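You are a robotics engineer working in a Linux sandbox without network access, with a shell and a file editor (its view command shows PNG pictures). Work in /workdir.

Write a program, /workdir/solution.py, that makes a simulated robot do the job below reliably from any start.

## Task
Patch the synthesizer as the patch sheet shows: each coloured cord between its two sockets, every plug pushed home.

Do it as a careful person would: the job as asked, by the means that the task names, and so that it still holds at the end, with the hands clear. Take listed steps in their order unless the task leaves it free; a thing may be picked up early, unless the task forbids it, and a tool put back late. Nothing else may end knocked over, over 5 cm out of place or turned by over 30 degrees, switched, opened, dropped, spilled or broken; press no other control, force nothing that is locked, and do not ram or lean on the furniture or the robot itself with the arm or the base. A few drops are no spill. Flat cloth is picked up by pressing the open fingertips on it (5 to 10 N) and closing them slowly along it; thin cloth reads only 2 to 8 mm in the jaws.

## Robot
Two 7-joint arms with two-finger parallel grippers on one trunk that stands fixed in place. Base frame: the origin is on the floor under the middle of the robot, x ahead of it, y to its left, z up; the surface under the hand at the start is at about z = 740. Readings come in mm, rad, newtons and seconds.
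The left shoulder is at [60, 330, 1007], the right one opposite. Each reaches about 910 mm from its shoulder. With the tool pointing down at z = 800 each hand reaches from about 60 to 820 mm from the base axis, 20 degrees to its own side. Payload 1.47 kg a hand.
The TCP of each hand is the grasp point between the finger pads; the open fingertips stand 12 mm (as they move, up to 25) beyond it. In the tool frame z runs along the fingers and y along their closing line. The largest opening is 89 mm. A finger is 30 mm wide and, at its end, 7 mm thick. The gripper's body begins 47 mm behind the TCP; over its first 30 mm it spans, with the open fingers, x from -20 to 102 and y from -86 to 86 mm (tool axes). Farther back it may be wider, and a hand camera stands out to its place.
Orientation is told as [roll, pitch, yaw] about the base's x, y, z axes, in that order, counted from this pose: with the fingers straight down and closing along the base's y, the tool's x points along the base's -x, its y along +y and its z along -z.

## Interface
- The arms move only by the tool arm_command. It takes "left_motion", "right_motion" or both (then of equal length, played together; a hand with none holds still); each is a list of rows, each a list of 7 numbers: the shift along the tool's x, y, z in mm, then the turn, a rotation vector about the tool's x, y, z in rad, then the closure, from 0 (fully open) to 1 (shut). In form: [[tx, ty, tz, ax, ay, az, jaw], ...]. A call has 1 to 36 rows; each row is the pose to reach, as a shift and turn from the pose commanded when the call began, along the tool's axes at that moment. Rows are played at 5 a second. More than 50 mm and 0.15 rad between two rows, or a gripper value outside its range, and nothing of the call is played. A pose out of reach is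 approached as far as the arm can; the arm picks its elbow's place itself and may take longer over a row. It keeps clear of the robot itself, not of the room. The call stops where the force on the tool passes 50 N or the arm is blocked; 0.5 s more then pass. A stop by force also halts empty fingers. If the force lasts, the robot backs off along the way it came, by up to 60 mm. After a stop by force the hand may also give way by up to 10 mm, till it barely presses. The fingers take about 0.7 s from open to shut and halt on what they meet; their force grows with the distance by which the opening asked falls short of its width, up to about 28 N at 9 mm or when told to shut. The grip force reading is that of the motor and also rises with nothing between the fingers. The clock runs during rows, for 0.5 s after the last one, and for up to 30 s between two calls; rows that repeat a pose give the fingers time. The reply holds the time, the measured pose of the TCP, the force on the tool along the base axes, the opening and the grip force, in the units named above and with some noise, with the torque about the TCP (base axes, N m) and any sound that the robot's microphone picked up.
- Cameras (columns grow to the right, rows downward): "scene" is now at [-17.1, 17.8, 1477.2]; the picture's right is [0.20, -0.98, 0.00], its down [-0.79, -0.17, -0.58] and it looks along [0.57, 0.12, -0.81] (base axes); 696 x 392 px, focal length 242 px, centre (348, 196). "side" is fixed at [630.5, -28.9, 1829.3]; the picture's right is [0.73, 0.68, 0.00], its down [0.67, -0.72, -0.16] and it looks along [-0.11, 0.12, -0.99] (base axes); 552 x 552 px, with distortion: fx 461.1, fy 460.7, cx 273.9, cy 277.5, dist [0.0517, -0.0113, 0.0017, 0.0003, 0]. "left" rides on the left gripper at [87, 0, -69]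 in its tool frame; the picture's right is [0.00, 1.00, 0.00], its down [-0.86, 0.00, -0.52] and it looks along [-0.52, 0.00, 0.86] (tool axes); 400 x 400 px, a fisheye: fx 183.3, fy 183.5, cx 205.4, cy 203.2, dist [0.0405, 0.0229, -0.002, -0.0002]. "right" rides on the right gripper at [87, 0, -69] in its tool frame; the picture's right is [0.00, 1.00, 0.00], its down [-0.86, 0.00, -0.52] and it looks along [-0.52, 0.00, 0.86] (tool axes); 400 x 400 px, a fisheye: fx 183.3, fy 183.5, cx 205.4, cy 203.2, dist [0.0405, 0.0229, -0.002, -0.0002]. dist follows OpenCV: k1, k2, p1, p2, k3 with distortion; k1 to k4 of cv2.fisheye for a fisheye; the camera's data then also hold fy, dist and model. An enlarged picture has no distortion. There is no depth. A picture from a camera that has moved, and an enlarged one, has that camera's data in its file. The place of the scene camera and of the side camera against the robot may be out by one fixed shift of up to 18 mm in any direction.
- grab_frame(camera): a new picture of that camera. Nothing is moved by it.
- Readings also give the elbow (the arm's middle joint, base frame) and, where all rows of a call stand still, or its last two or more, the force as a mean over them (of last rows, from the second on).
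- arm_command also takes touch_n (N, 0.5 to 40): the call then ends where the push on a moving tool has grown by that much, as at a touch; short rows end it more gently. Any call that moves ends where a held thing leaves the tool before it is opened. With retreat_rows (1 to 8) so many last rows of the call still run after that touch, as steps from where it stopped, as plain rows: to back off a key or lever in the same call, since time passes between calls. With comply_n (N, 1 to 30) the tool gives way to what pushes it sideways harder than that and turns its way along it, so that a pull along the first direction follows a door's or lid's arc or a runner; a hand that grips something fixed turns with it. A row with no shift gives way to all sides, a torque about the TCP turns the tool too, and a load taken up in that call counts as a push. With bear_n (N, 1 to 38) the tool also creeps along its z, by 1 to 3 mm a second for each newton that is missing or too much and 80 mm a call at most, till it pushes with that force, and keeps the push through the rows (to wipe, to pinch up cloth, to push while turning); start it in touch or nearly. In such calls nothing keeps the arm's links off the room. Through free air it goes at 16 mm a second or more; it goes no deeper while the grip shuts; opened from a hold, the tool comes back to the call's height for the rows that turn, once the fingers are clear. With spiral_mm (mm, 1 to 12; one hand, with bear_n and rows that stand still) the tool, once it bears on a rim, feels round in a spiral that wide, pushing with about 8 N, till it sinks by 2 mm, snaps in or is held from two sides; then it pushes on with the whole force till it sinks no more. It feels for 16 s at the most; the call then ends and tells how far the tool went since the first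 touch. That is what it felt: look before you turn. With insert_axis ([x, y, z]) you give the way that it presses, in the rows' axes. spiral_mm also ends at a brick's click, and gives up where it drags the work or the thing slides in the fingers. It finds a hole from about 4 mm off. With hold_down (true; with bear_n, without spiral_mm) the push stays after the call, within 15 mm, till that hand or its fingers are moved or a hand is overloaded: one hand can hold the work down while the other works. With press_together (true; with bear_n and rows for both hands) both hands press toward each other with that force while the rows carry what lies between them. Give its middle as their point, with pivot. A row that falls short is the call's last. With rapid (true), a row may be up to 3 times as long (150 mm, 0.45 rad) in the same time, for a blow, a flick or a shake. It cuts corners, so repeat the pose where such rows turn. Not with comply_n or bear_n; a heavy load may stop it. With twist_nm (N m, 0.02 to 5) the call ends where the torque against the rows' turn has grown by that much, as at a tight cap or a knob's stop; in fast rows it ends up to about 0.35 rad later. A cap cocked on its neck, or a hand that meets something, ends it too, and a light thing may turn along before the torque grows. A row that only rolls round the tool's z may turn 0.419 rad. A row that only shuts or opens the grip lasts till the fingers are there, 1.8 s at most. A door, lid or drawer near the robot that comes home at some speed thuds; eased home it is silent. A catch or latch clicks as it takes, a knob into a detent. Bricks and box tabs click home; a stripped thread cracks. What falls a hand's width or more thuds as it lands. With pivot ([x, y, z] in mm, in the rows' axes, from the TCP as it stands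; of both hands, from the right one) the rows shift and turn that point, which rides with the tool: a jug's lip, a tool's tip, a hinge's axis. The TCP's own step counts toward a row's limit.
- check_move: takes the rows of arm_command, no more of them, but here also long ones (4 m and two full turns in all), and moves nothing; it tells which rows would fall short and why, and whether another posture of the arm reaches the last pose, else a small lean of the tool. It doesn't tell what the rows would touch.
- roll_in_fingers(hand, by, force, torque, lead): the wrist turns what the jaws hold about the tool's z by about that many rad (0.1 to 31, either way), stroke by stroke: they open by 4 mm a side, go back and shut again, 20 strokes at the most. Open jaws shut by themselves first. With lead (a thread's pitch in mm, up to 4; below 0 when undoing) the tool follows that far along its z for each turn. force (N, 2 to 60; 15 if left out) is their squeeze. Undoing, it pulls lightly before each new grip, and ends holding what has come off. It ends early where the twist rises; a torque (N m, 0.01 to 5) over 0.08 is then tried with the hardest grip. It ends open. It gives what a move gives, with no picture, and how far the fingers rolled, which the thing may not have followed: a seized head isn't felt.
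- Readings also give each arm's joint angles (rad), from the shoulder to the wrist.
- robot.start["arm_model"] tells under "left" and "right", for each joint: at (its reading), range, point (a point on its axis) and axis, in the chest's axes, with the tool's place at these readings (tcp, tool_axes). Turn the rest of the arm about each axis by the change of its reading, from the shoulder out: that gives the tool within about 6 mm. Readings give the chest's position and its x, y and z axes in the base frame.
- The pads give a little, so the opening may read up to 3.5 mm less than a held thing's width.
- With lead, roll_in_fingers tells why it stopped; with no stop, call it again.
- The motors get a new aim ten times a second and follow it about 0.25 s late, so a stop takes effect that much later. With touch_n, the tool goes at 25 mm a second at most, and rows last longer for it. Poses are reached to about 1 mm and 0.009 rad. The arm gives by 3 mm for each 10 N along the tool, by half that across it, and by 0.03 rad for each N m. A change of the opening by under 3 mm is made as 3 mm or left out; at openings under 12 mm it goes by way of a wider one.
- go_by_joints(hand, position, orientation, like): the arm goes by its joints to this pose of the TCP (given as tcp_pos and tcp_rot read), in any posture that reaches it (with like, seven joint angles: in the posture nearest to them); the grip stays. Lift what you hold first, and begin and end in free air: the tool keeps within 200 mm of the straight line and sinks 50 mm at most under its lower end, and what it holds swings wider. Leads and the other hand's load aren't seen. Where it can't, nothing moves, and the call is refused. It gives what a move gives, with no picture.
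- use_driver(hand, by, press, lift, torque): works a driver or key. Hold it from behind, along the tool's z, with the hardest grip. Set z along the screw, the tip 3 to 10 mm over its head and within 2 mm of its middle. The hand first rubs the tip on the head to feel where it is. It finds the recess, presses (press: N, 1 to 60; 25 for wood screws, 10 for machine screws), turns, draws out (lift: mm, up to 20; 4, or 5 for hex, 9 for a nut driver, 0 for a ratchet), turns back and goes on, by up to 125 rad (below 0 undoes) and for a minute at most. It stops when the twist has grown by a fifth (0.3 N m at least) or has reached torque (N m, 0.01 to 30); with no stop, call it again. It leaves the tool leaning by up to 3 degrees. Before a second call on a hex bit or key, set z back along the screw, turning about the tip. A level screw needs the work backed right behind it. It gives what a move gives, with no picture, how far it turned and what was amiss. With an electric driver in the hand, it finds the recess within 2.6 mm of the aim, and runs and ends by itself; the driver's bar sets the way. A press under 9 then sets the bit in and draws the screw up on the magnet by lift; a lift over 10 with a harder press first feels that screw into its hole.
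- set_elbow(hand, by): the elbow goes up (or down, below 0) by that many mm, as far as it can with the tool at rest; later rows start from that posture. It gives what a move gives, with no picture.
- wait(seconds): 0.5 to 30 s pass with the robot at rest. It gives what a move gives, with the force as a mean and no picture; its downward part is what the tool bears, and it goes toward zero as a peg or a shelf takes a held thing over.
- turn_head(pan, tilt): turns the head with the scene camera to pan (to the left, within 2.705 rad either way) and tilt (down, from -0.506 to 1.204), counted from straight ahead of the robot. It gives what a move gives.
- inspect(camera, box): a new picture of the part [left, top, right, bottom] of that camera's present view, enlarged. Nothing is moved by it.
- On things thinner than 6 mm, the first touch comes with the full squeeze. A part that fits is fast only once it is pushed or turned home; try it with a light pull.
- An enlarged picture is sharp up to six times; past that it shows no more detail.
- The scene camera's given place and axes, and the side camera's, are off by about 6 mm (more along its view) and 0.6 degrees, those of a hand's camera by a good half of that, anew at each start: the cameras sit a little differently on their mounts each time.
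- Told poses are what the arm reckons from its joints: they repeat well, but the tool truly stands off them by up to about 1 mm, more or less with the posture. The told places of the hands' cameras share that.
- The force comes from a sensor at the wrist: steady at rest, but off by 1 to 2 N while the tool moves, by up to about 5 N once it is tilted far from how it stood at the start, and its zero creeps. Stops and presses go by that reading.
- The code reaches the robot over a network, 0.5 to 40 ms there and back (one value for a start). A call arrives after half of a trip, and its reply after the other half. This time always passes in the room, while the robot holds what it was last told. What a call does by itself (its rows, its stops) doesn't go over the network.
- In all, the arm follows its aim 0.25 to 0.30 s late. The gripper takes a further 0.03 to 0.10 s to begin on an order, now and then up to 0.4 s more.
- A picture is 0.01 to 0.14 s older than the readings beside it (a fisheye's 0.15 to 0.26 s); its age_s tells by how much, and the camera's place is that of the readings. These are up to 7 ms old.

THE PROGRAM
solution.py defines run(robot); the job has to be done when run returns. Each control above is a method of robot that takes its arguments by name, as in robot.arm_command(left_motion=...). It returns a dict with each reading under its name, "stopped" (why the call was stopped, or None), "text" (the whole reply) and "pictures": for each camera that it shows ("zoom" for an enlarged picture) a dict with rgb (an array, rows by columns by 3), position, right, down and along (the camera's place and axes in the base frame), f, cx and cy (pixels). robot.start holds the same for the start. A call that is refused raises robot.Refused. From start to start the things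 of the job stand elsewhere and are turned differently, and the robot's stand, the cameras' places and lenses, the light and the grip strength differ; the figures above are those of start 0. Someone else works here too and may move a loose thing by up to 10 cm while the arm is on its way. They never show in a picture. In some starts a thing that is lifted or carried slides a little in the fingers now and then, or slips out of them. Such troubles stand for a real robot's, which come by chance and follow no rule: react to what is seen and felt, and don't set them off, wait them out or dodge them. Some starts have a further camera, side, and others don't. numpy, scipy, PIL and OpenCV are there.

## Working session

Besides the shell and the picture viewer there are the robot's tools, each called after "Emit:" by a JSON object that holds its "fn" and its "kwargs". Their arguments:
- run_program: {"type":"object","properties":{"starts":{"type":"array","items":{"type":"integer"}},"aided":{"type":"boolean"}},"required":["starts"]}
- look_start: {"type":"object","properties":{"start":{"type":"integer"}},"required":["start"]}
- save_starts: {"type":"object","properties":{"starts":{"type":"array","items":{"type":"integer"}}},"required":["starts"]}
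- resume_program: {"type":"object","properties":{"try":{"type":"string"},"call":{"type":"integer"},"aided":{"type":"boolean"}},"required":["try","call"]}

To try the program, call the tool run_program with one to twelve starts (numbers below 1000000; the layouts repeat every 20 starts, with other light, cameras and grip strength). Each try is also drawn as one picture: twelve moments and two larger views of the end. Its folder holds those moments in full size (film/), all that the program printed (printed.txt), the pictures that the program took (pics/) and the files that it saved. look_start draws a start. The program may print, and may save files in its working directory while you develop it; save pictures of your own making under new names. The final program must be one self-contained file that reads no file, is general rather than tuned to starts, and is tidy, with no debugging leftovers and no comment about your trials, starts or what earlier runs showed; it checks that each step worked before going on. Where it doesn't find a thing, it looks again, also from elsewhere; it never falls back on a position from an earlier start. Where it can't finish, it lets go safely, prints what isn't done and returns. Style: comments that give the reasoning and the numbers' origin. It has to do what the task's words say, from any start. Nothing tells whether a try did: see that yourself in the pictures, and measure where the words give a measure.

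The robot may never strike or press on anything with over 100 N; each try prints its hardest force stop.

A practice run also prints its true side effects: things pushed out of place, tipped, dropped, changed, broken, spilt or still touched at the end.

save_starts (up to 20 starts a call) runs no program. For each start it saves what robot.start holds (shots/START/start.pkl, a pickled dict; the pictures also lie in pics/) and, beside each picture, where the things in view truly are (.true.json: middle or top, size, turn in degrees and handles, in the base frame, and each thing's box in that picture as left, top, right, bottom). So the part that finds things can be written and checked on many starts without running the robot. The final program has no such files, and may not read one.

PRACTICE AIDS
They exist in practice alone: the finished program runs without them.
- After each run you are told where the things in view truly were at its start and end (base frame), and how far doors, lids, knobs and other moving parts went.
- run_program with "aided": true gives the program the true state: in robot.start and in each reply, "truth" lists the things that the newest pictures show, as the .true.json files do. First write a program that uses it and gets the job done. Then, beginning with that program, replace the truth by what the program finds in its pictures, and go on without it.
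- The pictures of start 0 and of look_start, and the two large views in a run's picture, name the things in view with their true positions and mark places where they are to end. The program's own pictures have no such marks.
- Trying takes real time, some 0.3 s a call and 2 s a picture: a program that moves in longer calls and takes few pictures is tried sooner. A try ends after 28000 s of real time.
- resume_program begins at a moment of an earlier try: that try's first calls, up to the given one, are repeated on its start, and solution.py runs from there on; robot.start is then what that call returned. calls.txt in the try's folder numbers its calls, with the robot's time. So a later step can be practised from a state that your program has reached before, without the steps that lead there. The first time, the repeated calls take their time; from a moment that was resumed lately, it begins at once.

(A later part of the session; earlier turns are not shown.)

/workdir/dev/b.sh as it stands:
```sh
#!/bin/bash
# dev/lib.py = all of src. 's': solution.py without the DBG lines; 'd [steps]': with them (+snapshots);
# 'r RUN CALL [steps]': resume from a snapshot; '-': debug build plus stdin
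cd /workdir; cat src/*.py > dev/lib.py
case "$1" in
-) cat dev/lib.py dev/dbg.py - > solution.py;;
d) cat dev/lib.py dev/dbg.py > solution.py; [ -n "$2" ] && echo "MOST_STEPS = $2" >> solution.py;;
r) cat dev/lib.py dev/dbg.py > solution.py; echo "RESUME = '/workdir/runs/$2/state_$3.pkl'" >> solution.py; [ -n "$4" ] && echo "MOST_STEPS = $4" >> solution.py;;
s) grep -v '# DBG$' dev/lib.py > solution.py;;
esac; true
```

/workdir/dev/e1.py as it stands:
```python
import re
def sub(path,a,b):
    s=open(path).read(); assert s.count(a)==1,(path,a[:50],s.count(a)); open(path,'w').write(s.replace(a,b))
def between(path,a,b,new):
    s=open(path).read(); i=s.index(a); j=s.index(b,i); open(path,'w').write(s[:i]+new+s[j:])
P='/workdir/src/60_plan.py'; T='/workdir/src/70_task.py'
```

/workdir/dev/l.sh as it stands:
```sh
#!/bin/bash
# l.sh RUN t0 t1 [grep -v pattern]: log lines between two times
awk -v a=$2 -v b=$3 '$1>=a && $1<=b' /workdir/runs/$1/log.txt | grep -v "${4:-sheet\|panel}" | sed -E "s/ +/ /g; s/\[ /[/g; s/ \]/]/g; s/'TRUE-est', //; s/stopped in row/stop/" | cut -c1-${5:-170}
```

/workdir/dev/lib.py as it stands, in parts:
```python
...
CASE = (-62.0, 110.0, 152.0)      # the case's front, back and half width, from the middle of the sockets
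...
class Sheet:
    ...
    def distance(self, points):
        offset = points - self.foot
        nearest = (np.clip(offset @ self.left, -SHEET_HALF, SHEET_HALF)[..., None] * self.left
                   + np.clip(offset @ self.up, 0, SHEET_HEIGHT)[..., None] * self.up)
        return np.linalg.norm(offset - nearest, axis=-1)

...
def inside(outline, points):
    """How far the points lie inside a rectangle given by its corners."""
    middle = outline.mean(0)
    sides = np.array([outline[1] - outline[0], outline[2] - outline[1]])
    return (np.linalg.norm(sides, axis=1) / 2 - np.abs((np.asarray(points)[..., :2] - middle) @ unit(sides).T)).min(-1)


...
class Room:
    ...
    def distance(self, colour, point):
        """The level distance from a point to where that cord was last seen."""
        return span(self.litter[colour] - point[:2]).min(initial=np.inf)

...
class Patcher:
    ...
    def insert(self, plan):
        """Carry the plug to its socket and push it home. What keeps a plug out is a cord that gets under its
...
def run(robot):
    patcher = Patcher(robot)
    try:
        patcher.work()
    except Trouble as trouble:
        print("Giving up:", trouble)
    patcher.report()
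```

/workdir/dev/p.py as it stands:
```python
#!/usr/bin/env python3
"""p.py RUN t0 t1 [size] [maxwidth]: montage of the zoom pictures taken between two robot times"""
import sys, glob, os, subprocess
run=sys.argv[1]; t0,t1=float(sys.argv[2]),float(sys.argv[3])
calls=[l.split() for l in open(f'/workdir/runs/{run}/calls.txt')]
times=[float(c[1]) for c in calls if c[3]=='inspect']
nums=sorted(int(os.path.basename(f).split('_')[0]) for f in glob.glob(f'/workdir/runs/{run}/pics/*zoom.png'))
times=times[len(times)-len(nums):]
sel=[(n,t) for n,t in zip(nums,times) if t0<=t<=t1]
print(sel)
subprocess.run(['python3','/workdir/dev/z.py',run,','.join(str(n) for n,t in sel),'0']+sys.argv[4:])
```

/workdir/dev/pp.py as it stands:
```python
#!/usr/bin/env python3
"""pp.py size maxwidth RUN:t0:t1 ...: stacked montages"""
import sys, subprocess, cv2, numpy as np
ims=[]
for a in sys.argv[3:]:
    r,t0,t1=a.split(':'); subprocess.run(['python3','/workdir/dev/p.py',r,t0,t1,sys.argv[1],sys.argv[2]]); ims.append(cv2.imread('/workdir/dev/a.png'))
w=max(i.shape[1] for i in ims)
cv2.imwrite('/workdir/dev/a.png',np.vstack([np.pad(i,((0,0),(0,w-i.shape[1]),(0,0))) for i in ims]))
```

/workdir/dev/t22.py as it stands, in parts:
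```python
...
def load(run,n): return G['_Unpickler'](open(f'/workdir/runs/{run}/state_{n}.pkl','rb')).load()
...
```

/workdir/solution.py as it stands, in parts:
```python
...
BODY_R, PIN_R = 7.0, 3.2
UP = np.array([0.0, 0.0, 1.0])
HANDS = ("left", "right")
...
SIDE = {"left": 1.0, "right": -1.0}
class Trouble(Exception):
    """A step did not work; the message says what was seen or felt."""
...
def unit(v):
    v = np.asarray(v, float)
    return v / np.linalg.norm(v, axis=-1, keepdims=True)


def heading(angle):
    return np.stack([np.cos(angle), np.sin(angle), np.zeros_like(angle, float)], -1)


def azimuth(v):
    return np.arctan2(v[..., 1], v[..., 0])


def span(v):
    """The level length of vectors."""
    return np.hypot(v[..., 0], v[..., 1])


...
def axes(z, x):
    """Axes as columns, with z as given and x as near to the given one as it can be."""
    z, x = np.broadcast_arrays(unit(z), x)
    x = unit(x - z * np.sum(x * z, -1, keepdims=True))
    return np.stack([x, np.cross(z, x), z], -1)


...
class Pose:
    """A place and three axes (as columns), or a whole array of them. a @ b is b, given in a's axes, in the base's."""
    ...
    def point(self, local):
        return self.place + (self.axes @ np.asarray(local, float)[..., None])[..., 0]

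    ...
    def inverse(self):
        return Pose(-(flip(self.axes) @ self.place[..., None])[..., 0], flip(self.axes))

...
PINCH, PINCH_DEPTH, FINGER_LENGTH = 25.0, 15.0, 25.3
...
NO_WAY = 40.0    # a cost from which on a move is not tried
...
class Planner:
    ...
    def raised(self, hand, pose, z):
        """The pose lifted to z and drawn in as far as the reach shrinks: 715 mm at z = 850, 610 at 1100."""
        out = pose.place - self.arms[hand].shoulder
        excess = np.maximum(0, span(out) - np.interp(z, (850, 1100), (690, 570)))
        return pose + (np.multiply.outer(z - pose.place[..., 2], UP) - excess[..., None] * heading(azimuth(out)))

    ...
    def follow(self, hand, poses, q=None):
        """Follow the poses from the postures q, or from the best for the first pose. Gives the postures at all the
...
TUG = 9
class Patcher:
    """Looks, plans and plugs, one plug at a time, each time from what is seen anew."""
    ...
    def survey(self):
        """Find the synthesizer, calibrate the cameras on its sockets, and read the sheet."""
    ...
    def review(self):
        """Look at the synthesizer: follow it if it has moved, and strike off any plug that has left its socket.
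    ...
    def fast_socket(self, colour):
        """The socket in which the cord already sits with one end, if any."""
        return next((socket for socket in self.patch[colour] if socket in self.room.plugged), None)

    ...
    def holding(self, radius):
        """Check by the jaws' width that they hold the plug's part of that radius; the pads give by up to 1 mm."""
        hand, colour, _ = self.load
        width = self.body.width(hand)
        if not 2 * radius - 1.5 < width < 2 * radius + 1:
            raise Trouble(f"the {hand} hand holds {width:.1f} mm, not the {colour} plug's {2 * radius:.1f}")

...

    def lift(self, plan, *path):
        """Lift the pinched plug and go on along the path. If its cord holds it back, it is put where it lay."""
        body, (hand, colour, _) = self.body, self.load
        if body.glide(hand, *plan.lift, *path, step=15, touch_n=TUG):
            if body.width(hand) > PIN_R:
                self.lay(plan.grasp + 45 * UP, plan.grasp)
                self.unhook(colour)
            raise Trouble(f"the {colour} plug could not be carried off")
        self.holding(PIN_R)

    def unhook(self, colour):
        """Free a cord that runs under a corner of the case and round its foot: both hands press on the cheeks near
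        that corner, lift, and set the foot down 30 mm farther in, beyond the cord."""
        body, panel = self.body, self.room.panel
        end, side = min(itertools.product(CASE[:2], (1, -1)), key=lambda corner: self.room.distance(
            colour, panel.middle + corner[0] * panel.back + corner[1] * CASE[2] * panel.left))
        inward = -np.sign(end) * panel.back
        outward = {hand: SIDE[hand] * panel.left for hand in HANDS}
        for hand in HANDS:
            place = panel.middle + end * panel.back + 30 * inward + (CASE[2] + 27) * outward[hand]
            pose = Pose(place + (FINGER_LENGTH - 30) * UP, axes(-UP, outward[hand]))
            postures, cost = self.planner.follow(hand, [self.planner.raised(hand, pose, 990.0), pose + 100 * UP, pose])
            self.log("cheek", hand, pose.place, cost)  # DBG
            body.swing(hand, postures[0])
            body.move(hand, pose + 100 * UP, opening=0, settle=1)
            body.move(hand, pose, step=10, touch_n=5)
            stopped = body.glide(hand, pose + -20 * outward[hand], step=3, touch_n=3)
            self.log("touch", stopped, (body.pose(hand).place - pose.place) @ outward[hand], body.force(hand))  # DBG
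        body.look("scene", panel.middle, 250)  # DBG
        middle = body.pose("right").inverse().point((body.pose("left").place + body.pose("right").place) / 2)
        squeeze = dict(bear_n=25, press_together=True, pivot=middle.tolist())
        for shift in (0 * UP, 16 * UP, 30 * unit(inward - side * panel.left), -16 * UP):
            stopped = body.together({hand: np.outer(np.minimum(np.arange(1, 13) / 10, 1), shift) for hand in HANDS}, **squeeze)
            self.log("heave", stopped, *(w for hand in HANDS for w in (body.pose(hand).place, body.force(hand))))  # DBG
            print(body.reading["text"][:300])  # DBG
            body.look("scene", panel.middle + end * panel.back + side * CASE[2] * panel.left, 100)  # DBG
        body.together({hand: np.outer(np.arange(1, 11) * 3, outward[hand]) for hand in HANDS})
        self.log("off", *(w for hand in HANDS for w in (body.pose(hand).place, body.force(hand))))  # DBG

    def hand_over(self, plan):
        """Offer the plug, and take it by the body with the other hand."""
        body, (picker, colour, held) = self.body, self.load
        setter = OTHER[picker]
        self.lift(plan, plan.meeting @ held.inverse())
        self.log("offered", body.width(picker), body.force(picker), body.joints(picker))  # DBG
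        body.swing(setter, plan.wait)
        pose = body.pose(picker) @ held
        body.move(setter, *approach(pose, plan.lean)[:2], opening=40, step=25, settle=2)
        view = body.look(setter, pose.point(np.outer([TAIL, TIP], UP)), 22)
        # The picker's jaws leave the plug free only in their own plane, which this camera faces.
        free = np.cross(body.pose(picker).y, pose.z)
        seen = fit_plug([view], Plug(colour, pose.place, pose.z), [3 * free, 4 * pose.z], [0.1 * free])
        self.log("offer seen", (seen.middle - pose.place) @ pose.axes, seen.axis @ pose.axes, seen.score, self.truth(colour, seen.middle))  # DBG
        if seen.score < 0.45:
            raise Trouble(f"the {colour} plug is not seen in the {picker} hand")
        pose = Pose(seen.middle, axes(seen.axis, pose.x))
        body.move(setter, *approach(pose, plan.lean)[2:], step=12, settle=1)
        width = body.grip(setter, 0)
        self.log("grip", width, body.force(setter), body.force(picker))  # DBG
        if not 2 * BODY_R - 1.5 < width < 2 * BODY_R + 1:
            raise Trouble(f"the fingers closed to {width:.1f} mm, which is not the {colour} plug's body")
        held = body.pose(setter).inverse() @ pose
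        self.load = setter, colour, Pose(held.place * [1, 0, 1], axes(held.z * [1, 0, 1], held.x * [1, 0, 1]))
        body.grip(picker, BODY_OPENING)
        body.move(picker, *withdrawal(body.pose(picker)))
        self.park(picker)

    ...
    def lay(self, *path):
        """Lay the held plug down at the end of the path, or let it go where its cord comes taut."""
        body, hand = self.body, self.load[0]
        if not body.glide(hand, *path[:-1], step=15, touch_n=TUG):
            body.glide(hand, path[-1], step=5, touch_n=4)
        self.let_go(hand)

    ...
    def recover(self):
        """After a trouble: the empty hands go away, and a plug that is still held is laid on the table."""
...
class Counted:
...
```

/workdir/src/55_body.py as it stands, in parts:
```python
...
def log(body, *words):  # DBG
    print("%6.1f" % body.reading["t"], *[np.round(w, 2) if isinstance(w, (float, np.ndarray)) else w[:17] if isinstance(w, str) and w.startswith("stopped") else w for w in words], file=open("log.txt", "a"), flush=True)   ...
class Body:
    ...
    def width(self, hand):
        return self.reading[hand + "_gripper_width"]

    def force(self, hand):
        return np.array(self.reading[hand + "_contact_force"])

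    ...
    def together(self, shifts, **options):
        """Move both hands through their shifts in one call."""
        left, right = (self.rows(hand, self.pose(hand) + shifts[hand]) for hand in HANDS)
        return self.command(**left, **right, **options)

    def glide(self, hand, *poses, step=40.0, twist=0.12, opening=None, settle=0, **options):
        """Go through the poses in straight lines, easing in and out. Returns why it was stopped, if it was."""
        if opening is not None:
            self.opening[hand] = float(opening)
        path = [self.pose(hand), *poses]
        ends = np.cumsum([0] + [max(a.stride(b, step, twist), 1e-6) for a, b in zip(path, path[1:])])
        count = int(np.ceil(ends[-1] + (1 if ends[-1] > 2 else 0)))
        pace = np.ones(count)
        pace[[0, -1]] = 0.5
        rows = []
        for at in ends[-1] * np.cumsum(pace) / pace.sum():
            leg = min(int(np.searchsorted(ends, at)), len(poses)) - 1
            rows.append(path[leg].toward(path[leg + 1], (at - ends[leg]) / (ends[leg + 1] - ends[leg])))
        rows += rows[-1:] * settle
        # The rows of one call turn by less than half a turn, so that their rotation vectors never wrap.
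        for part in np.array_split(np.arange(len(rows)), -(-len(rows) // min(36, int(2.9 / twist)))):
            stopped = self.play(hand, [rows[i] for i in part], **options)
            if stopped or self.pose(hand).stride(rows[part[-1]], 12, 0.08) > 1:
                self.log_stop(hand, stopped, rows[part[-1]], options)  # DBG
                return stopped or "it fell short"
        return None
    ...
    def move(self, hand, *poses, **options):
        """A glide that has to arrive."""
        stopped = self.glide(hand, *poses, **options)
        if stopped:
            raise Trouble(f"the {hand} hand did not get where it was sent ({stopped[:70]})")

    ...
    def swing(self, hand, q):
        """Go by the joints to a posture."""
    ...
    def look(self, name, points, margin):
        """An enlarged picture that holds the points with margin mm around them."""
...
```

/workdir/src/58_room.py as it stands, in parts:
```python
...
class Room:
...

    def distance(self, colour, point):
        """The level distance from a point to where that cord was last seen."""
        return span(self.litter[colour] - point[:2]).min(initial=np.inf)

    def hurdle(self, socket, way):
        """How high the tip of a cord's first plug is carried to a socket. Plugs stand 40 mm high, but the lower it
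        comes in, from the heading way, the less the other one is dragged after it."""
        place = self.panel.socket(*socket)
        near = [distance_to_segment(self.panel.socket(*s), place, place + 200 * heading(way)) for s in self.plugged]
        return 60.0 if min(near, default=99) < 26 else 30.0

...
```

```bash
cd /workdir; dev/l.sh 035_start19 30 260 'nudge' 220; python3 dev/pp.py 420 1700 035_start19:85:260
```

```text
 36.2 examine [491.89 -28.76 747.51] [-0.92 0.39 0.02] 1.0 moved [-0.33 -0.46 0.51] None
 36.2 plan (2, 2) c7.7 [0. -0. -1.] [440. -75. 1020.] 150.0 0.45 0.0 0.0 30.0 tw 0.0
 41.2 down stop 7 [-0.24 0.3 -0.5] [0.2 0.1 0.4]
 42.6 pinch 6.1 [0.2 0.1 0.2]
 52.0 stop left 9 [424.8 -24.6 965.5] [7.33 5.74 -43.22] [1. -0.6 -2.6] row 16 (left hand): the force on the tool changed by as much as was a
 60.9 stop left 4 [468.6 -19.5 792.3] [-0.24 -0.4 27.] [-0.4 0.2 1.2] row 7 (left hand): the force on the tool changed by as much as was as
 73.1 cheek left [601.58 14.96 785.3] 4.27
 85.9 touch stop 8 -14.23 [0.3 0.4 0.1]
 85.9 cheek right [703.84 -328.13 785.3] 4.27
 96.8 touch stop 8 -13.84 [0.5 -0.8 -0.4]
 99.8 heave None [607.6 2.1 784.2] [-20.6 25.9 11.9] [699.2 -315.1 785.8] [11.7 -16.6 0.]
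 102.8 heave None [608.1 2.5 786.3] [-10.9 24.6 -8.2] [696.1 -316.1 795.] [9.4 -20.2 -5.3]
 105.8 heave None [633.3 -12.3 785.9] [-16. 26.8 -7.] [720.9 -330.7 796.6] [3.6 -20.8 -0.6]
 108.8 heave None [634. -12.1 785.3] [-22.6 28.1 11.5] [724.1 -329.6 793.5] [0.7 -17.6 7.4]
 111.4 off [6.282e+02 6.000e-01 7.865e+02] [0.2 0.2 0.2] [731.2 -341.9 784.2] [0. 0. -0.1]
 111.4 TROUBLE the blue plug could not be carried off
 137.7 ---- call 67
 137.7 track 0.94 23.53
 137.7 scan b(622,20,112|0.94) b(471,-17,139|0.86)
 137.7 PLAN blue (2, 2) left c72.3 f1
 150.4 examine [620.39 19.94 746.9] [-0.39 0.92 0.03] 1.0 moved [-1.14 0.43 -0.1] None
 150.4 plan (2, 2) c9.0 [0. -0. -1.] [380. -75. 1020.] 150.0 -0.45 0.0 60.0 30.0 tw 0.0
 155.7 down stop 7 [0.37 -0.2 -0.4] [0.2 0.2 1.2]
 156.9 pinch 6.1 [0.3 0.2 0.5]
 168.1 stop left 9 [563.2 36.6 1007.] [28.24 16.08 -53.] [1.5 -0.6 -5.3] row 19 (left hand): the force on the tool changed by as much as was a
 178.0 stop left 4 [609. 42.7 806.5] [-1.53 -0.2 41.2] [-1.1 0.7 3.8] row 4 (left hand): the force on the tool changed by as much as was as
 189.1 cheek left [6.2618e+02 4.0000e-02 7.8530e+02] 4.27
 201.1 touch stop 7 -14.0 [0. 1.1 0.3]
 201.1 cheek right [727.84 -343.22 785.3] 4.27
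 213.6 touch stop 8 -13.83 [0. -0.7 0.4]
 216.6 heave None [632. -12.9 784.] [-20.5 26.5 10.4] [723.4 -330.1 786.5] [10. -14.9 0.3]
 219.6 heave None [632.5 -12.7 785.3] [-13.8 26.3 -7.2] [720.2 -331. 795.] [9.3 -19.7 -4.8]
 222.6 heave None [659.2 -27.7 785.6] [-15.4 27.1 -1.5] [744.7 -346.6 797.8] [1.2 -20.4 -5.]
 225.6 heave None [660.3 -28. 785.1] [-21.4 28.1 9.6] [749.1 -346. 794.2] [1. -17.3 8.1]
 228.1 off [652.4 -13.6 785.8] [-0.1 0.3 0.5] [755.6 -356.7 784.8] [0.2 0.2 0.4]
 228.1 TROUBLE the blue plug could not be carried off
[(64, 96.8), (66, 99.8), (69, 102.8), (71, 105.8), (74, 108.8), (84, 137.7), (85, 137.7), (86, 138.4), (87, 138.5), (88, 138.6), (89, 138.7), (90, 138.7), (94, 149.0), (96, 150.4), (120, 213.6), (122, 216.6), (124, 219.6), (126, 222.6), (129, 225.6), (139, 255.4)]
```

View /workdir/dev/a.png

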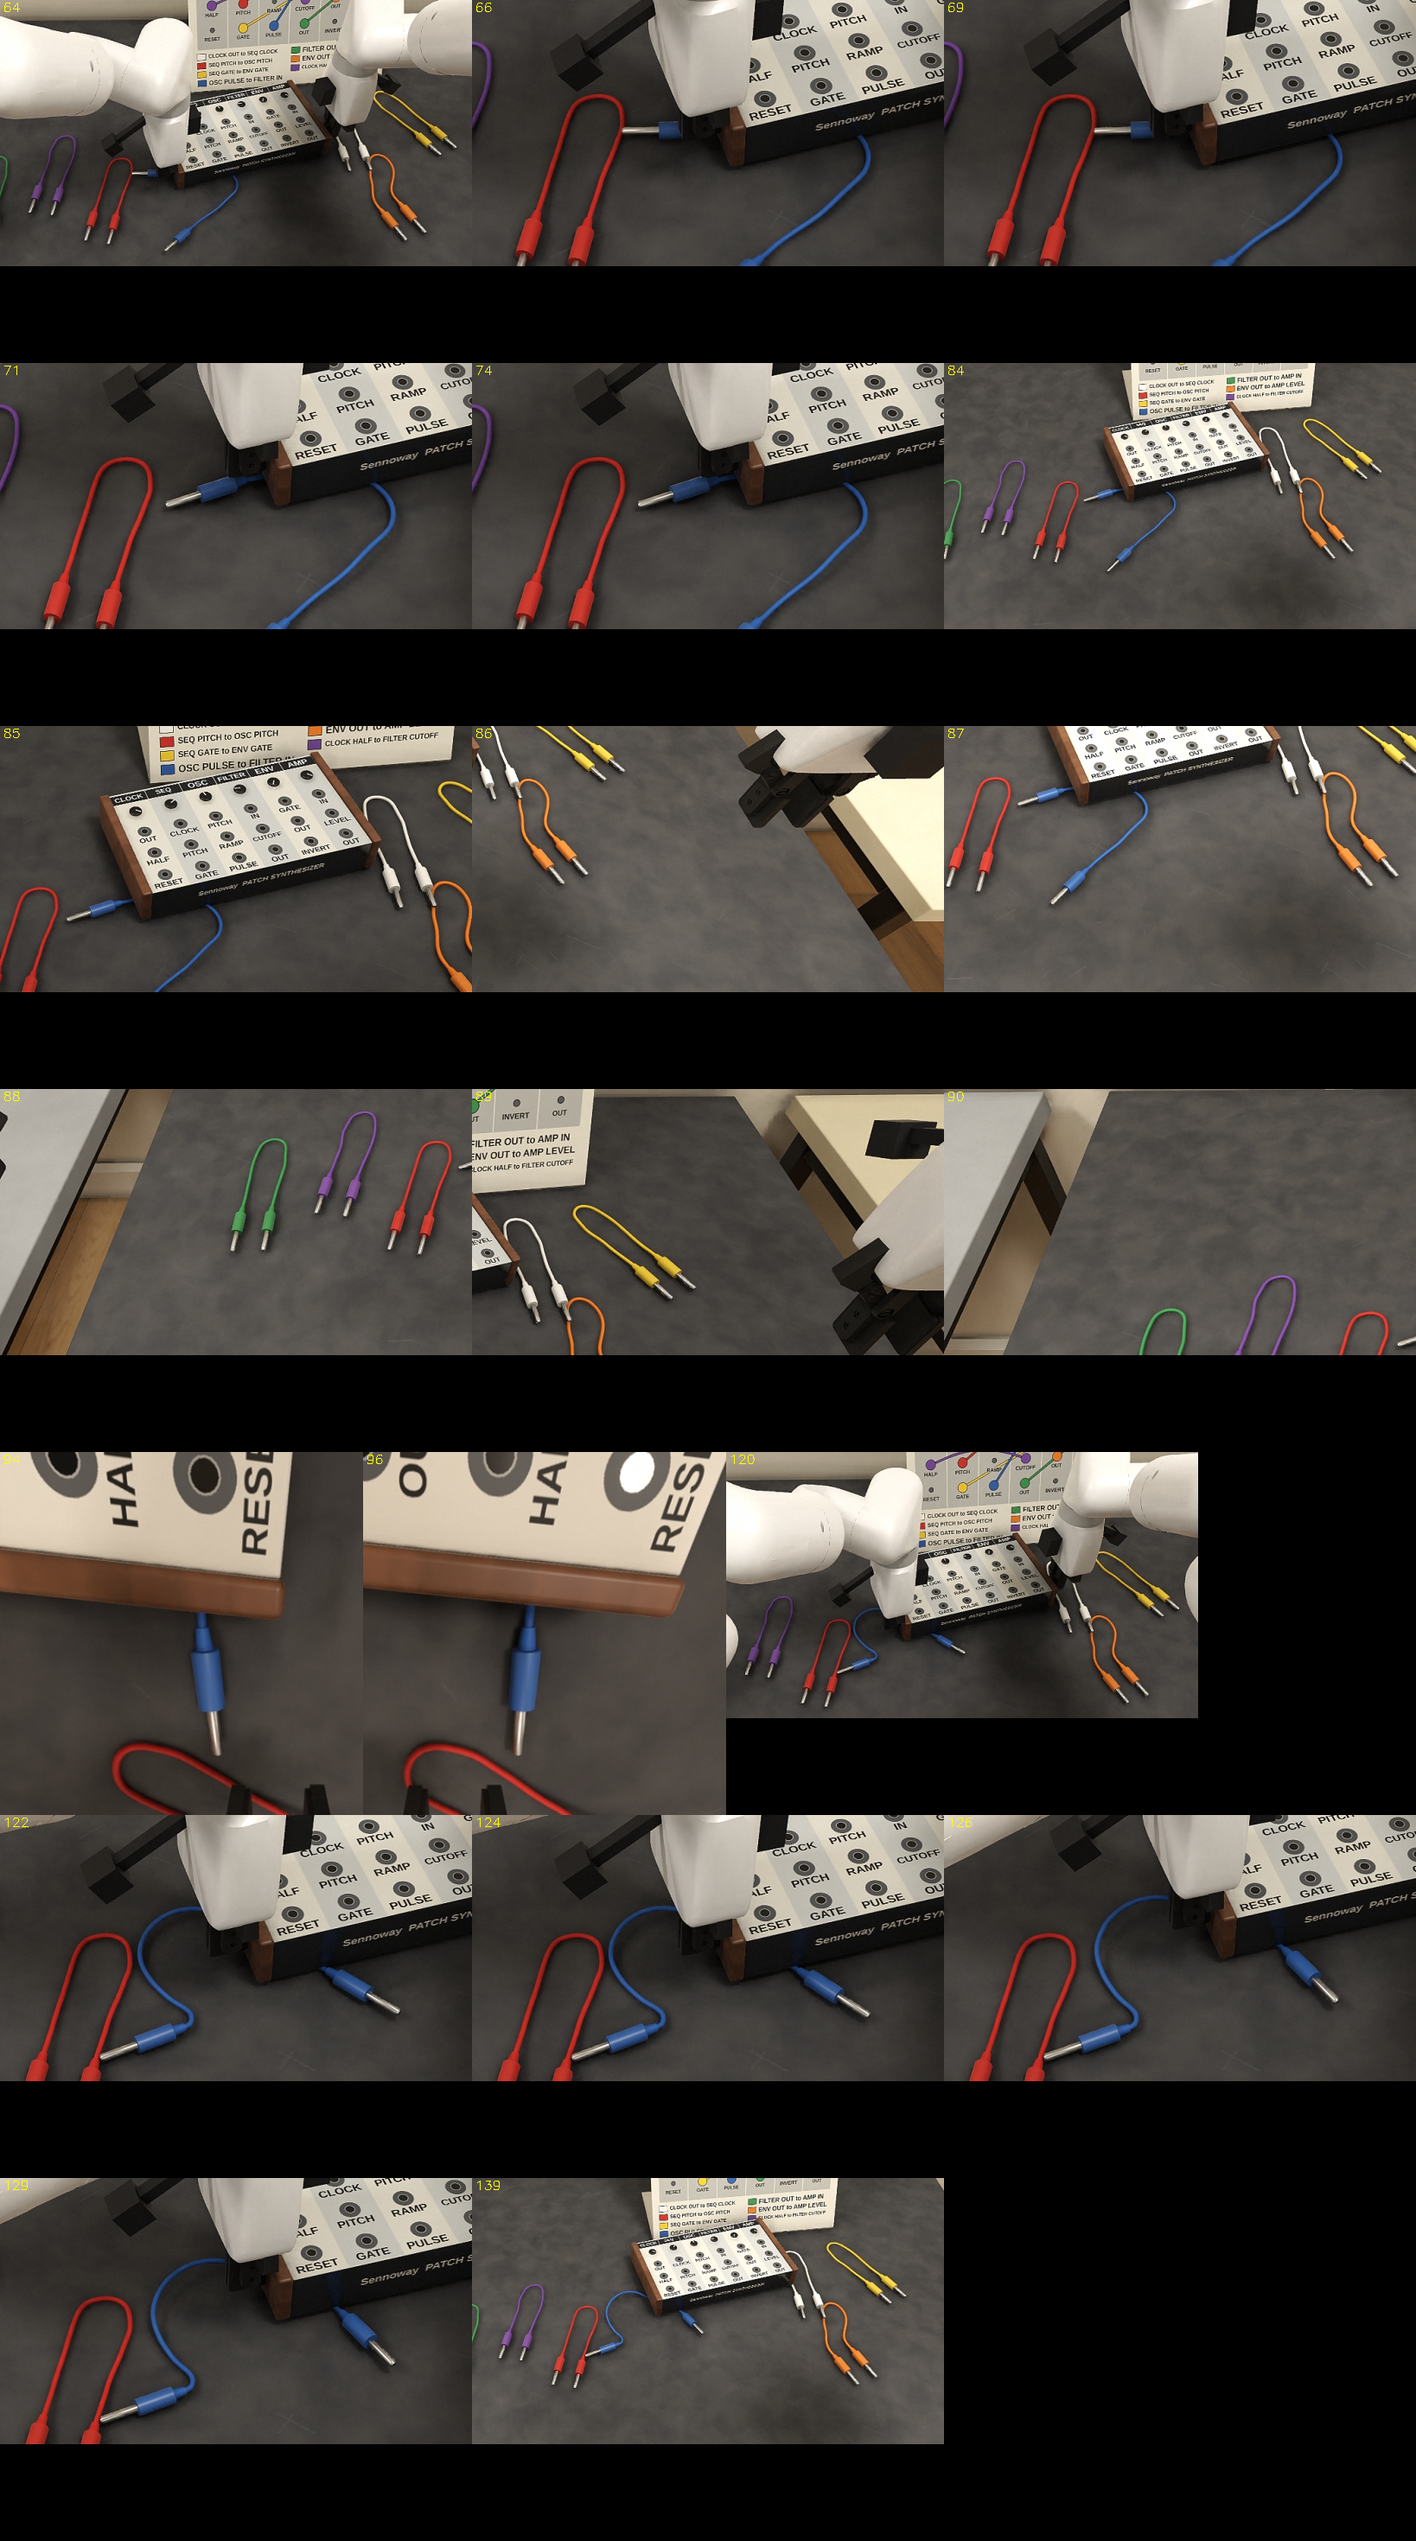

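```bash
cd /workdir; sed -n 1,30p src/40_sheet.py; python3 - <<'E'
import sys,glob
sys.path.insert(0,'/workdir/dev')
import subprocess; subprocess.run('cat src/*.py > dev/lib.py',shell=True)
import os; os.chdir('/workdir/dev')
print(open('t22.py').read()[:900])
E
```

```text
# ---------------------------------------------------------------------------------------------------- sheet and table

# The sheet, measured in the head camera's pictures: 420 x 300 mm, leaning back, with the sockets drawn as a lattice.
SHEET_HALF, SHEET_HEIGHT, SHEET_LEAN = 210.0, 300.0, 0.54
MARKS = np.array([((2.5 - col) * 65.0, 219.0 - 48.0 * row) for row, col in SOCKETS])


class Sheet:
    """Where the patch sheet stands: the middle of its lower edge, and the heading that it leans to."""

    def __init__(self, foot, yaw):
        self.foot, self.yaw, self.left = np.array(foot, float), yaw, heading(yaw + np.pi / 2)
        self.up = np.cos(SHEET_LEAN) * UP + np.sin(SHEET_LEAN) * heading(yaw)

    def marks(self):
        return self.foot + MARKS[:, :1] * self.left + MARKS[:, 1:] * self.up

    def distance(self, points):
        offset = points - self.foot
        nearest = (np.clip(offset @ self.left, -SHEET_HALF, SHEET_HALF)[..., None] * self.left
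                   + np.clip(offset @ self.up, 0, SHEET_HEIGHT)[..., None] * self.up)
        return np.linalg.norm(offset - nearest, axis=-1)

    def hides(self, view, points, margin):
        return self.distance(view.on_plane(view.project(points), self.foot, np.cross(self.left, self.up))) < margin


def disc(radius):
    n = max(1, int(round(radius)))
    return cv2.getStructuringElement(cv2.MORPH_ELLIPSE, (2 * n + 1, 2 * n + 1))
import sys,glob,re,time,numpy as np
G={'__name__':'sol'}; exec(open('/workdir/dev/lib.py').read()+open('/workdir/dev/dbg.py').read(),G); globals().update({k:v for k,v in G.items() if not k.startswith('__')})
G['log']=lambda *a:None
def load(run,n): return G['_Unpickler'](open(f'/workdir/runs/{run}/state_{n}.pkl','rb')).load()
if __name__=='__main__':
  for run,n,c,xy,az in (('030_start26',570,'green',(565,-423),-123),('030_start29',None,'green',(547,-370),-132)):
    if n is None:
        n=[int(l.split()[-1]) for l in open(f'/workdir/runs/{run}/log.txt') if '---- call' in l and float(l.split()[0])<1015][-1]
    p=load(run,n); R=p.room; P=p.planner
    fast=p.fast_socket(c); so=p.open_sockets(c)[0]; anchor=R.anchor(fast); way=azimuth(R.panel.socket(*fast)-R.panel.socket(*so))
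    print(run,'anchor',anchor.round(),'socket',R.panel.socket(*so).round(),'reach L',P.reach('left',R.panel.socke
```

```bash
cd /workdir/dev; python3 - <<'E'
exec(open('t22.py').read().split("if __name__")[0])
import os
for d in sorted(glob.glob('/workdir/runs/03[03]_start*')):
    ns=sorted(int(f.split('_')[-1][:-4]) for f in glob.glob(d+'/state_*.pkl'))
    if not ns: continue
    p=load(os.path.basename(d),ns[0]); R=p.room; P=R.panel
    edge=P.middle+CASE[1]*P.back+np.outer(np.linspace(-152,152,9),P.left); edge[:,2]=745
    print(os.path.basename(d)[-7:], P.middle[:2].round(), 'gap %.0f'%R.sheet.distance(edge).min(), 'table x', [int(x) for x in range(150,500,10) if inside(R.table,np.array([[x,0,740.]]))[0]>0][:1], end=' | ')
E
```

```text
start23 [626.   7.] gap 125 table x [280] | start26 [ 602. -135.] gap 126 table x [230] | start28 [591. -80.] gap 139 table x [280] | start29 [648. -76.] gap 114 table x [280] | start31 [643.  15.] gap 39 table x [280] | start32 [613. -40.] gap 84 table x [220] | start34 [597.  17.] gap 138 table x [270] | start35 [578. -99.] gap 91 table x [180] | start36 [567. -34.] gap 152 table x [230] | start37 [645. -32.] gap 114 table x [280] | start38 [625. -47.] gap 72 table x [230] | start39 [ 683. -147.] gap 51 table x [280] | start40 [548.  -8.] gap 123 table x [180] | start41 [576. -40.] gap 64 table x [180] | start42 [569.  47.] gap 121 table x [230] | start43 [625.   8.] gap 126 table x [280] | start44 [556.  -1.] gap 35 table x [180] | start45 [651.  18.] gap 87 table x [280] | start46 [ 602. -135.] gap 123 table x [230] | start47 [554.  62.] gap 144 table x [230] | start49 [648. -77.] gap 106 table x [280] | start50 [537. -53.] gap 67 table x [180] | start56 [567. -36.] gap 150 table x [230] | start57 [645. -33.] gap 113 table x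 [280] | 
```

```bash
cd /workdir; cat > /tmp/e.py <<'E'
exec(open('/workdir/dev/e1.py').read())
between(T, "    def lift(self, plan, *path):", "    def hand_over(self, plan):", '''    def lift(self, plan, *path):
        """Lift the pinched plug and go on along the path. If its cord holds it back, it is put down again."""
        body, (hand, colour, _) = self.body, self.load
        if body.glide(hand, *plan.lift, *path, step=15, touch_n=TUG):
            corner = None if self.fast_socket(colour) else self.room.corner_over(colour)
            if body.width(hand) > PIN_R and corner is None:
                self.lay(plan.grasp + 45 * UP, plan.grasp)
            elif body.width(hand) > PIN_R:
                self.tighten(plan.grasp, heading(azimuth(plan.grasp.place - corner)))
                self.step_over(corner)
            raise Trouble(f"the {colour} plug could not be carried off")
        self.holding(PIN_R)

    def tighten(self, grasp, way):
        """Draw the held plug that way over the table until its cord is taut, and lay it down there."""
        body, hand = self.body, self.load[0]
        body.glide(hand, grasp + (45 * UP + 30 * way), step=15, touch_n=TUG)
        body.glide(hand, grasp + (15 * UP + 220 * way), step=10, touch_n=5)
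        self.log("taut", body.pose(hand).place, body.force(hand))  # DBG
        self.lay(body.pose(hand), grasp + (body.pose(hand).place - grasp.place) * [1, 1, 0])

    def step_over(self, corner):
        """Free a cord that lies taut round the foot under a corner of the case. Both hands press on the cheeks; the
        nearer one lifts its side by 12 mm, and they set the foot down 35 mm farther in, beyond the cord. Then they
        slide the case back to its place, and the foot pushes the cord out."""
        body, panel = self.body, self.room.panel
        ahead, aside = (corner - panel.middle) @ panel.back, (corner - panel.middle) @ panel.left
        inward = -np.sign(ahead) * panel.back
        outward = {hand: SIDE[hand] * panel.left for hand in HANDS}
        for hand in HANDS:
            # The fingers' narrow side comes down 12 mm from the cheek, and ends 20 mm over whatever lies on the table.
            place = panel.middle + ahead * panel.back + 30 * inward + (CASE[2] + 27) * outward[hand]
            pose = Pose(place + (FINGER_LENGTH - 30) * UP, axes(-UP, outward[hand]))
            postures, cost = self.planner.follow(hand, [self.planner.raised(hand, pose, 990.0), pose + 100 * UP, pose])
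            self.log("cheek", hand, pose.place, cost)  # DBG
            if cost > NO_WAY:
                raise Trouble(f"the {hand} hand does not reach the side of the case")
            body.swing(hand, postures[0])
            body.move(hand, pose + 100 * UP, opening=0, settle=1)
            body.move(hand, pose, step=10, touch_n=5)
            body.glide(hand, pose + -20 * outward[hand], step=3, touch_n=3)
        body.look("scene", corner, 150)  # DBG
        start = {hand: body.pose(hand).place for hand in HANDS}
        step = 35 * unit(inward - np.sign(aside) * panel.left)
        for shift, height in ((0, 0), (0, 12), (1, 12), (1, -1), (0, -1)):
            body.squeeze({hand: start[hand] + shift * step + height * (SIDE[hand] * aside > 0) * UP for hand in HANDS}, 28)
            body.look("scene", corner, 100)  # DBG
        body.together({hand: np.outer(np.arange(1, 11) * 3, outward[hand]) for hand in HANDS})
        self.log("off", *(w for hand in HANDS for w in (body.pose(hand).place, body.force(hand))))  # DBG

''')
B='/workdir/src/55_body.py'
sub(B, '''    def glide(self''', '''    def squeeze(self, places, force):
        """Take both hands to their places while they press toward each other. Under such a load an arm gives by up
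        to 20 mm, so the move is repeated for what is left of it."""
        for _ in range(6):
            left, right = (self.pose(hand) for hand in HANDS)
            middle = right.inverse().point((left.place + right.place) / 2)
            shares = np.minimum(np.arange(1, 11) / 8, 1)
            stopped = self.together({hand: np.outer(shares, places[hand] - self.pose(hand).place) for hand in HANDS},
                                    bear_n=force, press_together=True, pivot=middle.tolist())
            log(self, "squeeze", stopped, *(w for hand in HANDS for w in (self.pose(hand).place - places[hand], self.force(hand))))  # DBG
            if stopped or max(np.abs(places[hand] - self.pose(hand).place).max() for hand in HANDS) < 3:
                return

    def glide(self''')
between('/workdir/src/58_room.py', '    def distance(self, colour', '    def hurdle', '''    def corner_over(self, colour):
        """The corner of the case that a cord was last seen to lie within 60 mm of, if any."""
        panel = self.panel
        places = [panel.middle + end * panel.back + side * CASE[2] * panel.left for end in CASE[:2] for side in (1, -1)]
        distances = [span(self.litter[colour] - place[:2]).min(initial=np.inf) for place in places]
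        return places[np.argmin(distances)] if min(distances) < 60 else None

''')
E
python3 /tmp/e.py; dev/b.sh - <<'E'
def run(robot):
    p = Patcher(Counted(robot, 0))
    p.survey()
    for i in range(2):
        p.keep(); p.review()
        try:
            p.step(["blue"])
        except Trouble as t:
            p.log("TROUBLE", str(t)); p.recover()
        p.body.look("scene", p.room.panel.middle + -100 * heading(0.0), 250)
E
python3 -c "import ast;ast.parse(open('/workdir/solution.py').read())"
```

```text
(no output)
```

Emit:
{"fn": "run_program", "kwargs": {"starts": [19]}}

```text
start 19: the program ran to its end; ended at 308 s after 147 calls; force stops 0; side effects: none; picture: runs/036_start19/film.png
truly, at the start (base frame, mm): white patch cord middle [761.0, -357.0, 743.0]; white patch plug middle [658.0, -342.0, 747.0], turned -87.0 degrees; white patch plug middle [659.0, -381.0, 747.0], turned -87.0 degrees; red patch cord middle [602.0, 94.0, 743.0]; red patch plug middle [505.0, 132.0, 747.0], turned -100.0 degrees; red patch plug middle [498.0, 93.0, 747.0], turned -100.0 degrees; yellow patch cord middle [793.0, -482.0, 743.0]; yellow patch plug middle [693.0, -510.0, 747.0], turned -64.0 degrees; yellow patch plug middle [711.0, -545.0, 747.0], turned -64.0 degrees; blue patch cord middle [596.0, -47.0, 743.0]; blue patch plug middle [508.0, 8.0, 747.0], turned -109.0 degrees; blue patch plug middle [492.0, -28.0, 747.0], turned -113.0 degrees; green patch cord middle [608.0, 325.0, 743.0]; green patch plug middle [505.0, 343.0, 747.0], turned -88.0 degrees; green patch plug middle [506.0, 303.0, 747.0], turned -88.0 degrees; orange patch cord middle [607.0, -399.0, 743.0]
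truly, at the end (base frame, mm): white patch cord middle [761.0, -357.0, 743.0]; white patch plug middle [658.0, -342.0, 747.0], turned -87.0 degrees; white patch plug middle [659.0, -381.0, 747.0], turned -87.0 degrees; red patch cord middle [602.0, 94.0, 743.0]; red patch plug middle [505.0, 132.0, 747.0], turned -100.0 degrees; red patch plug middle [498.0, 93.0, 747.0], turned -100.0 degrees; yellow patch cord middle [793.0, -482.0, 743.0]; yellow patch plug middle [693.0, -510.0, 747.0], turned -64.0 degrees; yellow patch plug middle [711.0, -545.0, 747.0], turned -64.0 degrees; blue patch cord middle [558.0, -58.0, 744.0]; blue patch plug middle [655.0, 35.0, 747.0], turned 167.0 degrees; blue patch plug middle [409.0, -3.0, 747.0], turned -124.0 degrees; green patch cord middle [608.0, 325.0, 743.0]; green patch plug middle [505.0, 343.0, 747.0], turned -88.0 degrees; green patch plug middle [506.0, 303.0, 747.0], turned -88.0 degrees; orange patch cord middle [607.0, -399.0, 743.0]
```

```bash
cd /workdir; dev/l.sh 036_start19 50 200 'nudge' 220; python3 dev/pp.py 400 1600 036_start19:85:165
```

```text
 51.1 stop left 9 [423.5 -25. 960.7] [6.21 5.28 -47.93] [0.8 -0.6 -0.8] row 16 (left hand): the force on the tool changed by as much as was a
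 63.0 stop left 5 [332.9 -18.1 793.2] [84.26 -0.76 12.9] [1.1 -0.1 0.2] row 13 (left hand): the force on the tool changed by as much as was a
 63.0 taut [332.9 -18.1 793.2] [1.1 -0.1 0.2]
 65.2 stop left 4 [332.7 -17.9 786.4] [-0.2 0.2 21.1] [0.3 0.3 0.7] row 4 (left hand): the force on the tool changed by as much as was as
 77.0 cheek left [600.93 14.73 785.3] 4.27
 89.0 cheek right [703.85 -328.16 785.3] 4.27
 102.5 squeeze None [2.4 0.7 -1.5] [-22.7 30.4 12.1] [-0.2 0. 0.2] [14.9 -18.2 -0.1]
 105.1 squeeze None [2.1 0.9 -13.2] [-11.5 28.8 -7.2] [-0.3 0. 0.3] [15.2 -22.1 0.1]
 107.7 squeeze None [0.1 -0.2 -6.9] [-9.1 29.1 -13.5] [-0.7 -0.8 0.4] [13.9 -25.2 0.]
 110.2 squeeze None [0. -0.7 -0.6] [-7.6 27.8 -15.3] [-0.9 -0.8 0.4] [9.6 -27.3 -0.2]
 112.8 squeeze None [-7.82 2.69 -0.4] [-15.7 28.8 -9.3] [-1.92 4.79 -2.6] [5.7 -20.2 0.2]
 115.4 squeeze None [0.28 -0.31 -0.3] [-17.1 30.7 -7.9] [-0.42 -0.51 -2.] [7.3 -21.1 0.1]
 118.0 squeeze None [5.98 -1.61 12.5] [-17.4 30.5 -2.1] [-0.72 -3.11 -1.9] [6.5 -22.1 -1.8]
 120.6 squeeze None [5.88 -1.51 12.2] [-12. 28.8 8.8] [-0.72 -3.21 -1.8] [5.4 -24.8 -3.7]
 123.1 squeeze None [5.58 -1.21 7.9] [-6.5 28.5 15.3] [-0.82 -3.21 -1.8] [5.7 -27.6 -4.6]
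 125.7 squeeze None [1.18 -1.71 -2.5] [-1.8 25.8 12.1] [-0.72 -2.81 -1.6] [5.1 -32. -6.8]
 128.3 squeeze None [0.4 -1.3 -4.5] [1.8 23.7 5.4] [0.6 -3.1 0.8] [7.9 -35.2 -13.5]
 130.9 squeeze None [-3. 0.4 -4.] [-1.2 23.1 1.7] [-0.4 -0.1 0.] [7. -34.7 -13.8]
 133.4 squeeze None [-3.2 0.6 -3.8] [-2.6 22.5 -2.8] [-0.1 0.1 0.] [5.5 -33.6 -13.1]
 136.0 squeeze None [-3.2 0.6 -3.7] [-6.4 23.3 -4.7] [-0.2 0.1 0.1] [4.7 -32.9 -12.8]
 138.6 squeeze None [-2.9 0.6 -2.4] [-9.6 22.7 -6.4] [0.6 0.2 0.6] [4.6 -32. -11.3]
 141.2 off [596.7 13.2 794.5] [-0.1 0.2 0.4] [710.8 -310.2 794.6] [0. 0. -0.1]
 141.2 TROUBLE the blue plug could not be carried off
 143.6 stop right 4 [710.9 -311.5 805.8] [28.16 0.56 -184.2] [0.7 -1.2 0.7] row 3 (right hand): the force on the tool changed by as much as was a
 143.6 SNAG 0 [710.9 -311.5 805.8] [0.6 0.5 0.9] [-0.3 -0.72 -0.9]
 174.1 ---- call 87
 174.1 track 0.92 7.98
 174.1 scan b(645,33,78|1.00) b(407,-18,147|0.86)
 174.1 PLAN blue (2, 2) left c71.4 f1
 181.7 examine [407.39 -17.06 747.69] [-0.83 0.56 -0.02] 1.0 moved [0.31 0.63 0.69] None
 181.7 plan (2, 2) c7.6 [0. -0. -1.] [500. -75. 1020.] 120.0 0.45 0.0 20.0 30.0 tw 0.0
 187.8 down stop 7 [-0.08 0.36 -0.2] [0.3 0. 0.8]
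 189.0 pinch 6.5 [0. 0.2 0.5]
 194.3 stop left 9 [358.9 7.5 864.8] [23.9 18.35 -145.42] [3.2 -0.2 -1.3] row 9 (left hand): the force on the tool changed by as much as was as
 198.8 stop left 5 [3.409e+02 2.000e-01 8.081e+02] [173.96 -7.48 27.8] [2.8 -0.2 -0.2] row 4 (left hand): the force on the tool changed by as much as was as
 198.8 taut [3.409e+02 2.000e-01 8.081e+02] [2.8 -0.2 -0.2]
[(67, 99.9), (69, 102.5), (74, 110.2), (78, 115.4), (84, 125.7), (92, 138.6), (96, 143.6), (97, 143.6)]
```

View /workdir/dev/a.png

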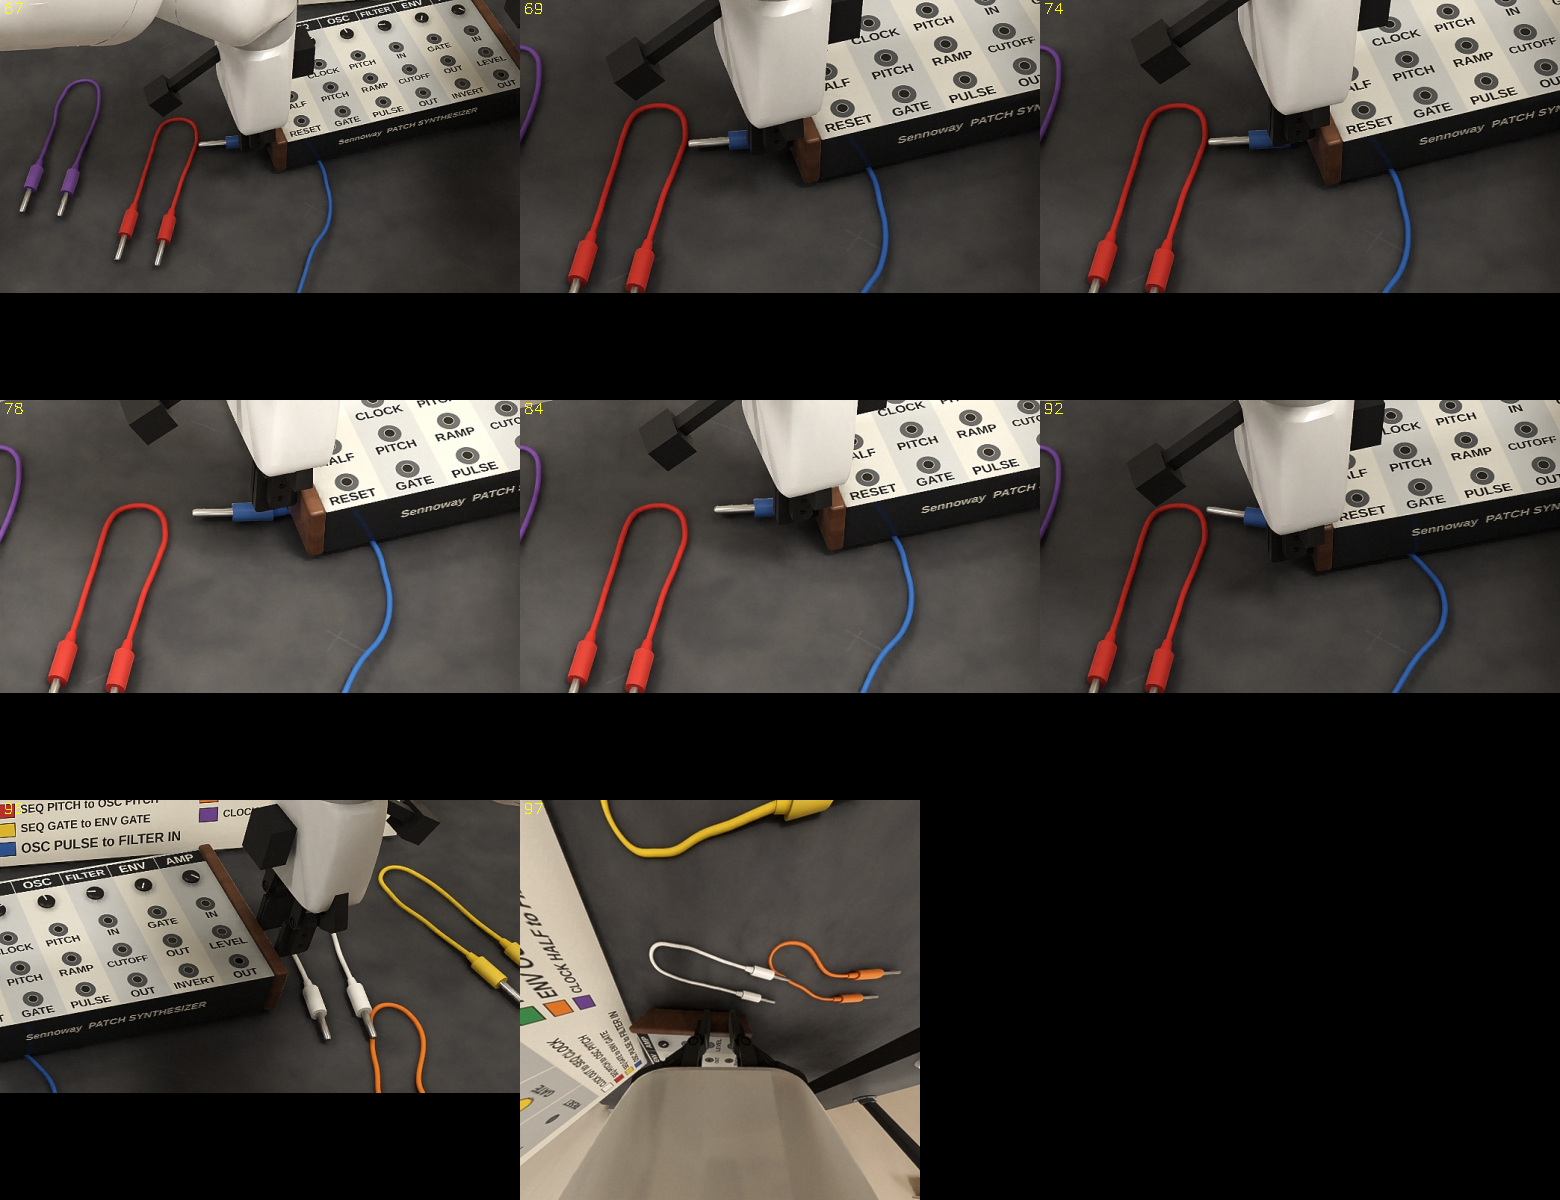

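```bash
cd /workdir; cat > /tmp/e.py <<'E'
exec(open('/workdir/dev/e1.py').read())
sub(T, "+ 30 * inward + (CASE[2] + 27)", "+ 22 * inward + (CASE[2] + 27)")
sub(T, "height * (SIDE[hand] * aside > 0) * UP for hand in HANDS}, 28)", "height * UP for hand in HANDS}, 30)")
sub(T, "np.arange(1, 11) * 3, outward", "np.arange(1, 11) * 4.5, outward")
sub(T, "((0, 0), (0, 12), (1, 12), (1, -1), (0, -1))", "((0, 0), (0, 13), (1, 13), (1, 0), (0, 0))")
E
python3 /tmp/e.py; dev/b.sh - <<'E'
def run(robot):
    p = Patcher(Counted(robot, 0))
    p.survey()
    for i in range(2):
        p.keep(); p.review()
        try:
            p.step(["blue"])
        except Trouble as t:
            p.log("TROUBLE", str(t)); p.recover()
        p.body.look("scene", p.room.panel.middle + -100 * heading(0.0), 250)
E
python3 -c "import ast;ast.parse(open('/workdir/solution.py').read())"
```

```text
(no output)
```

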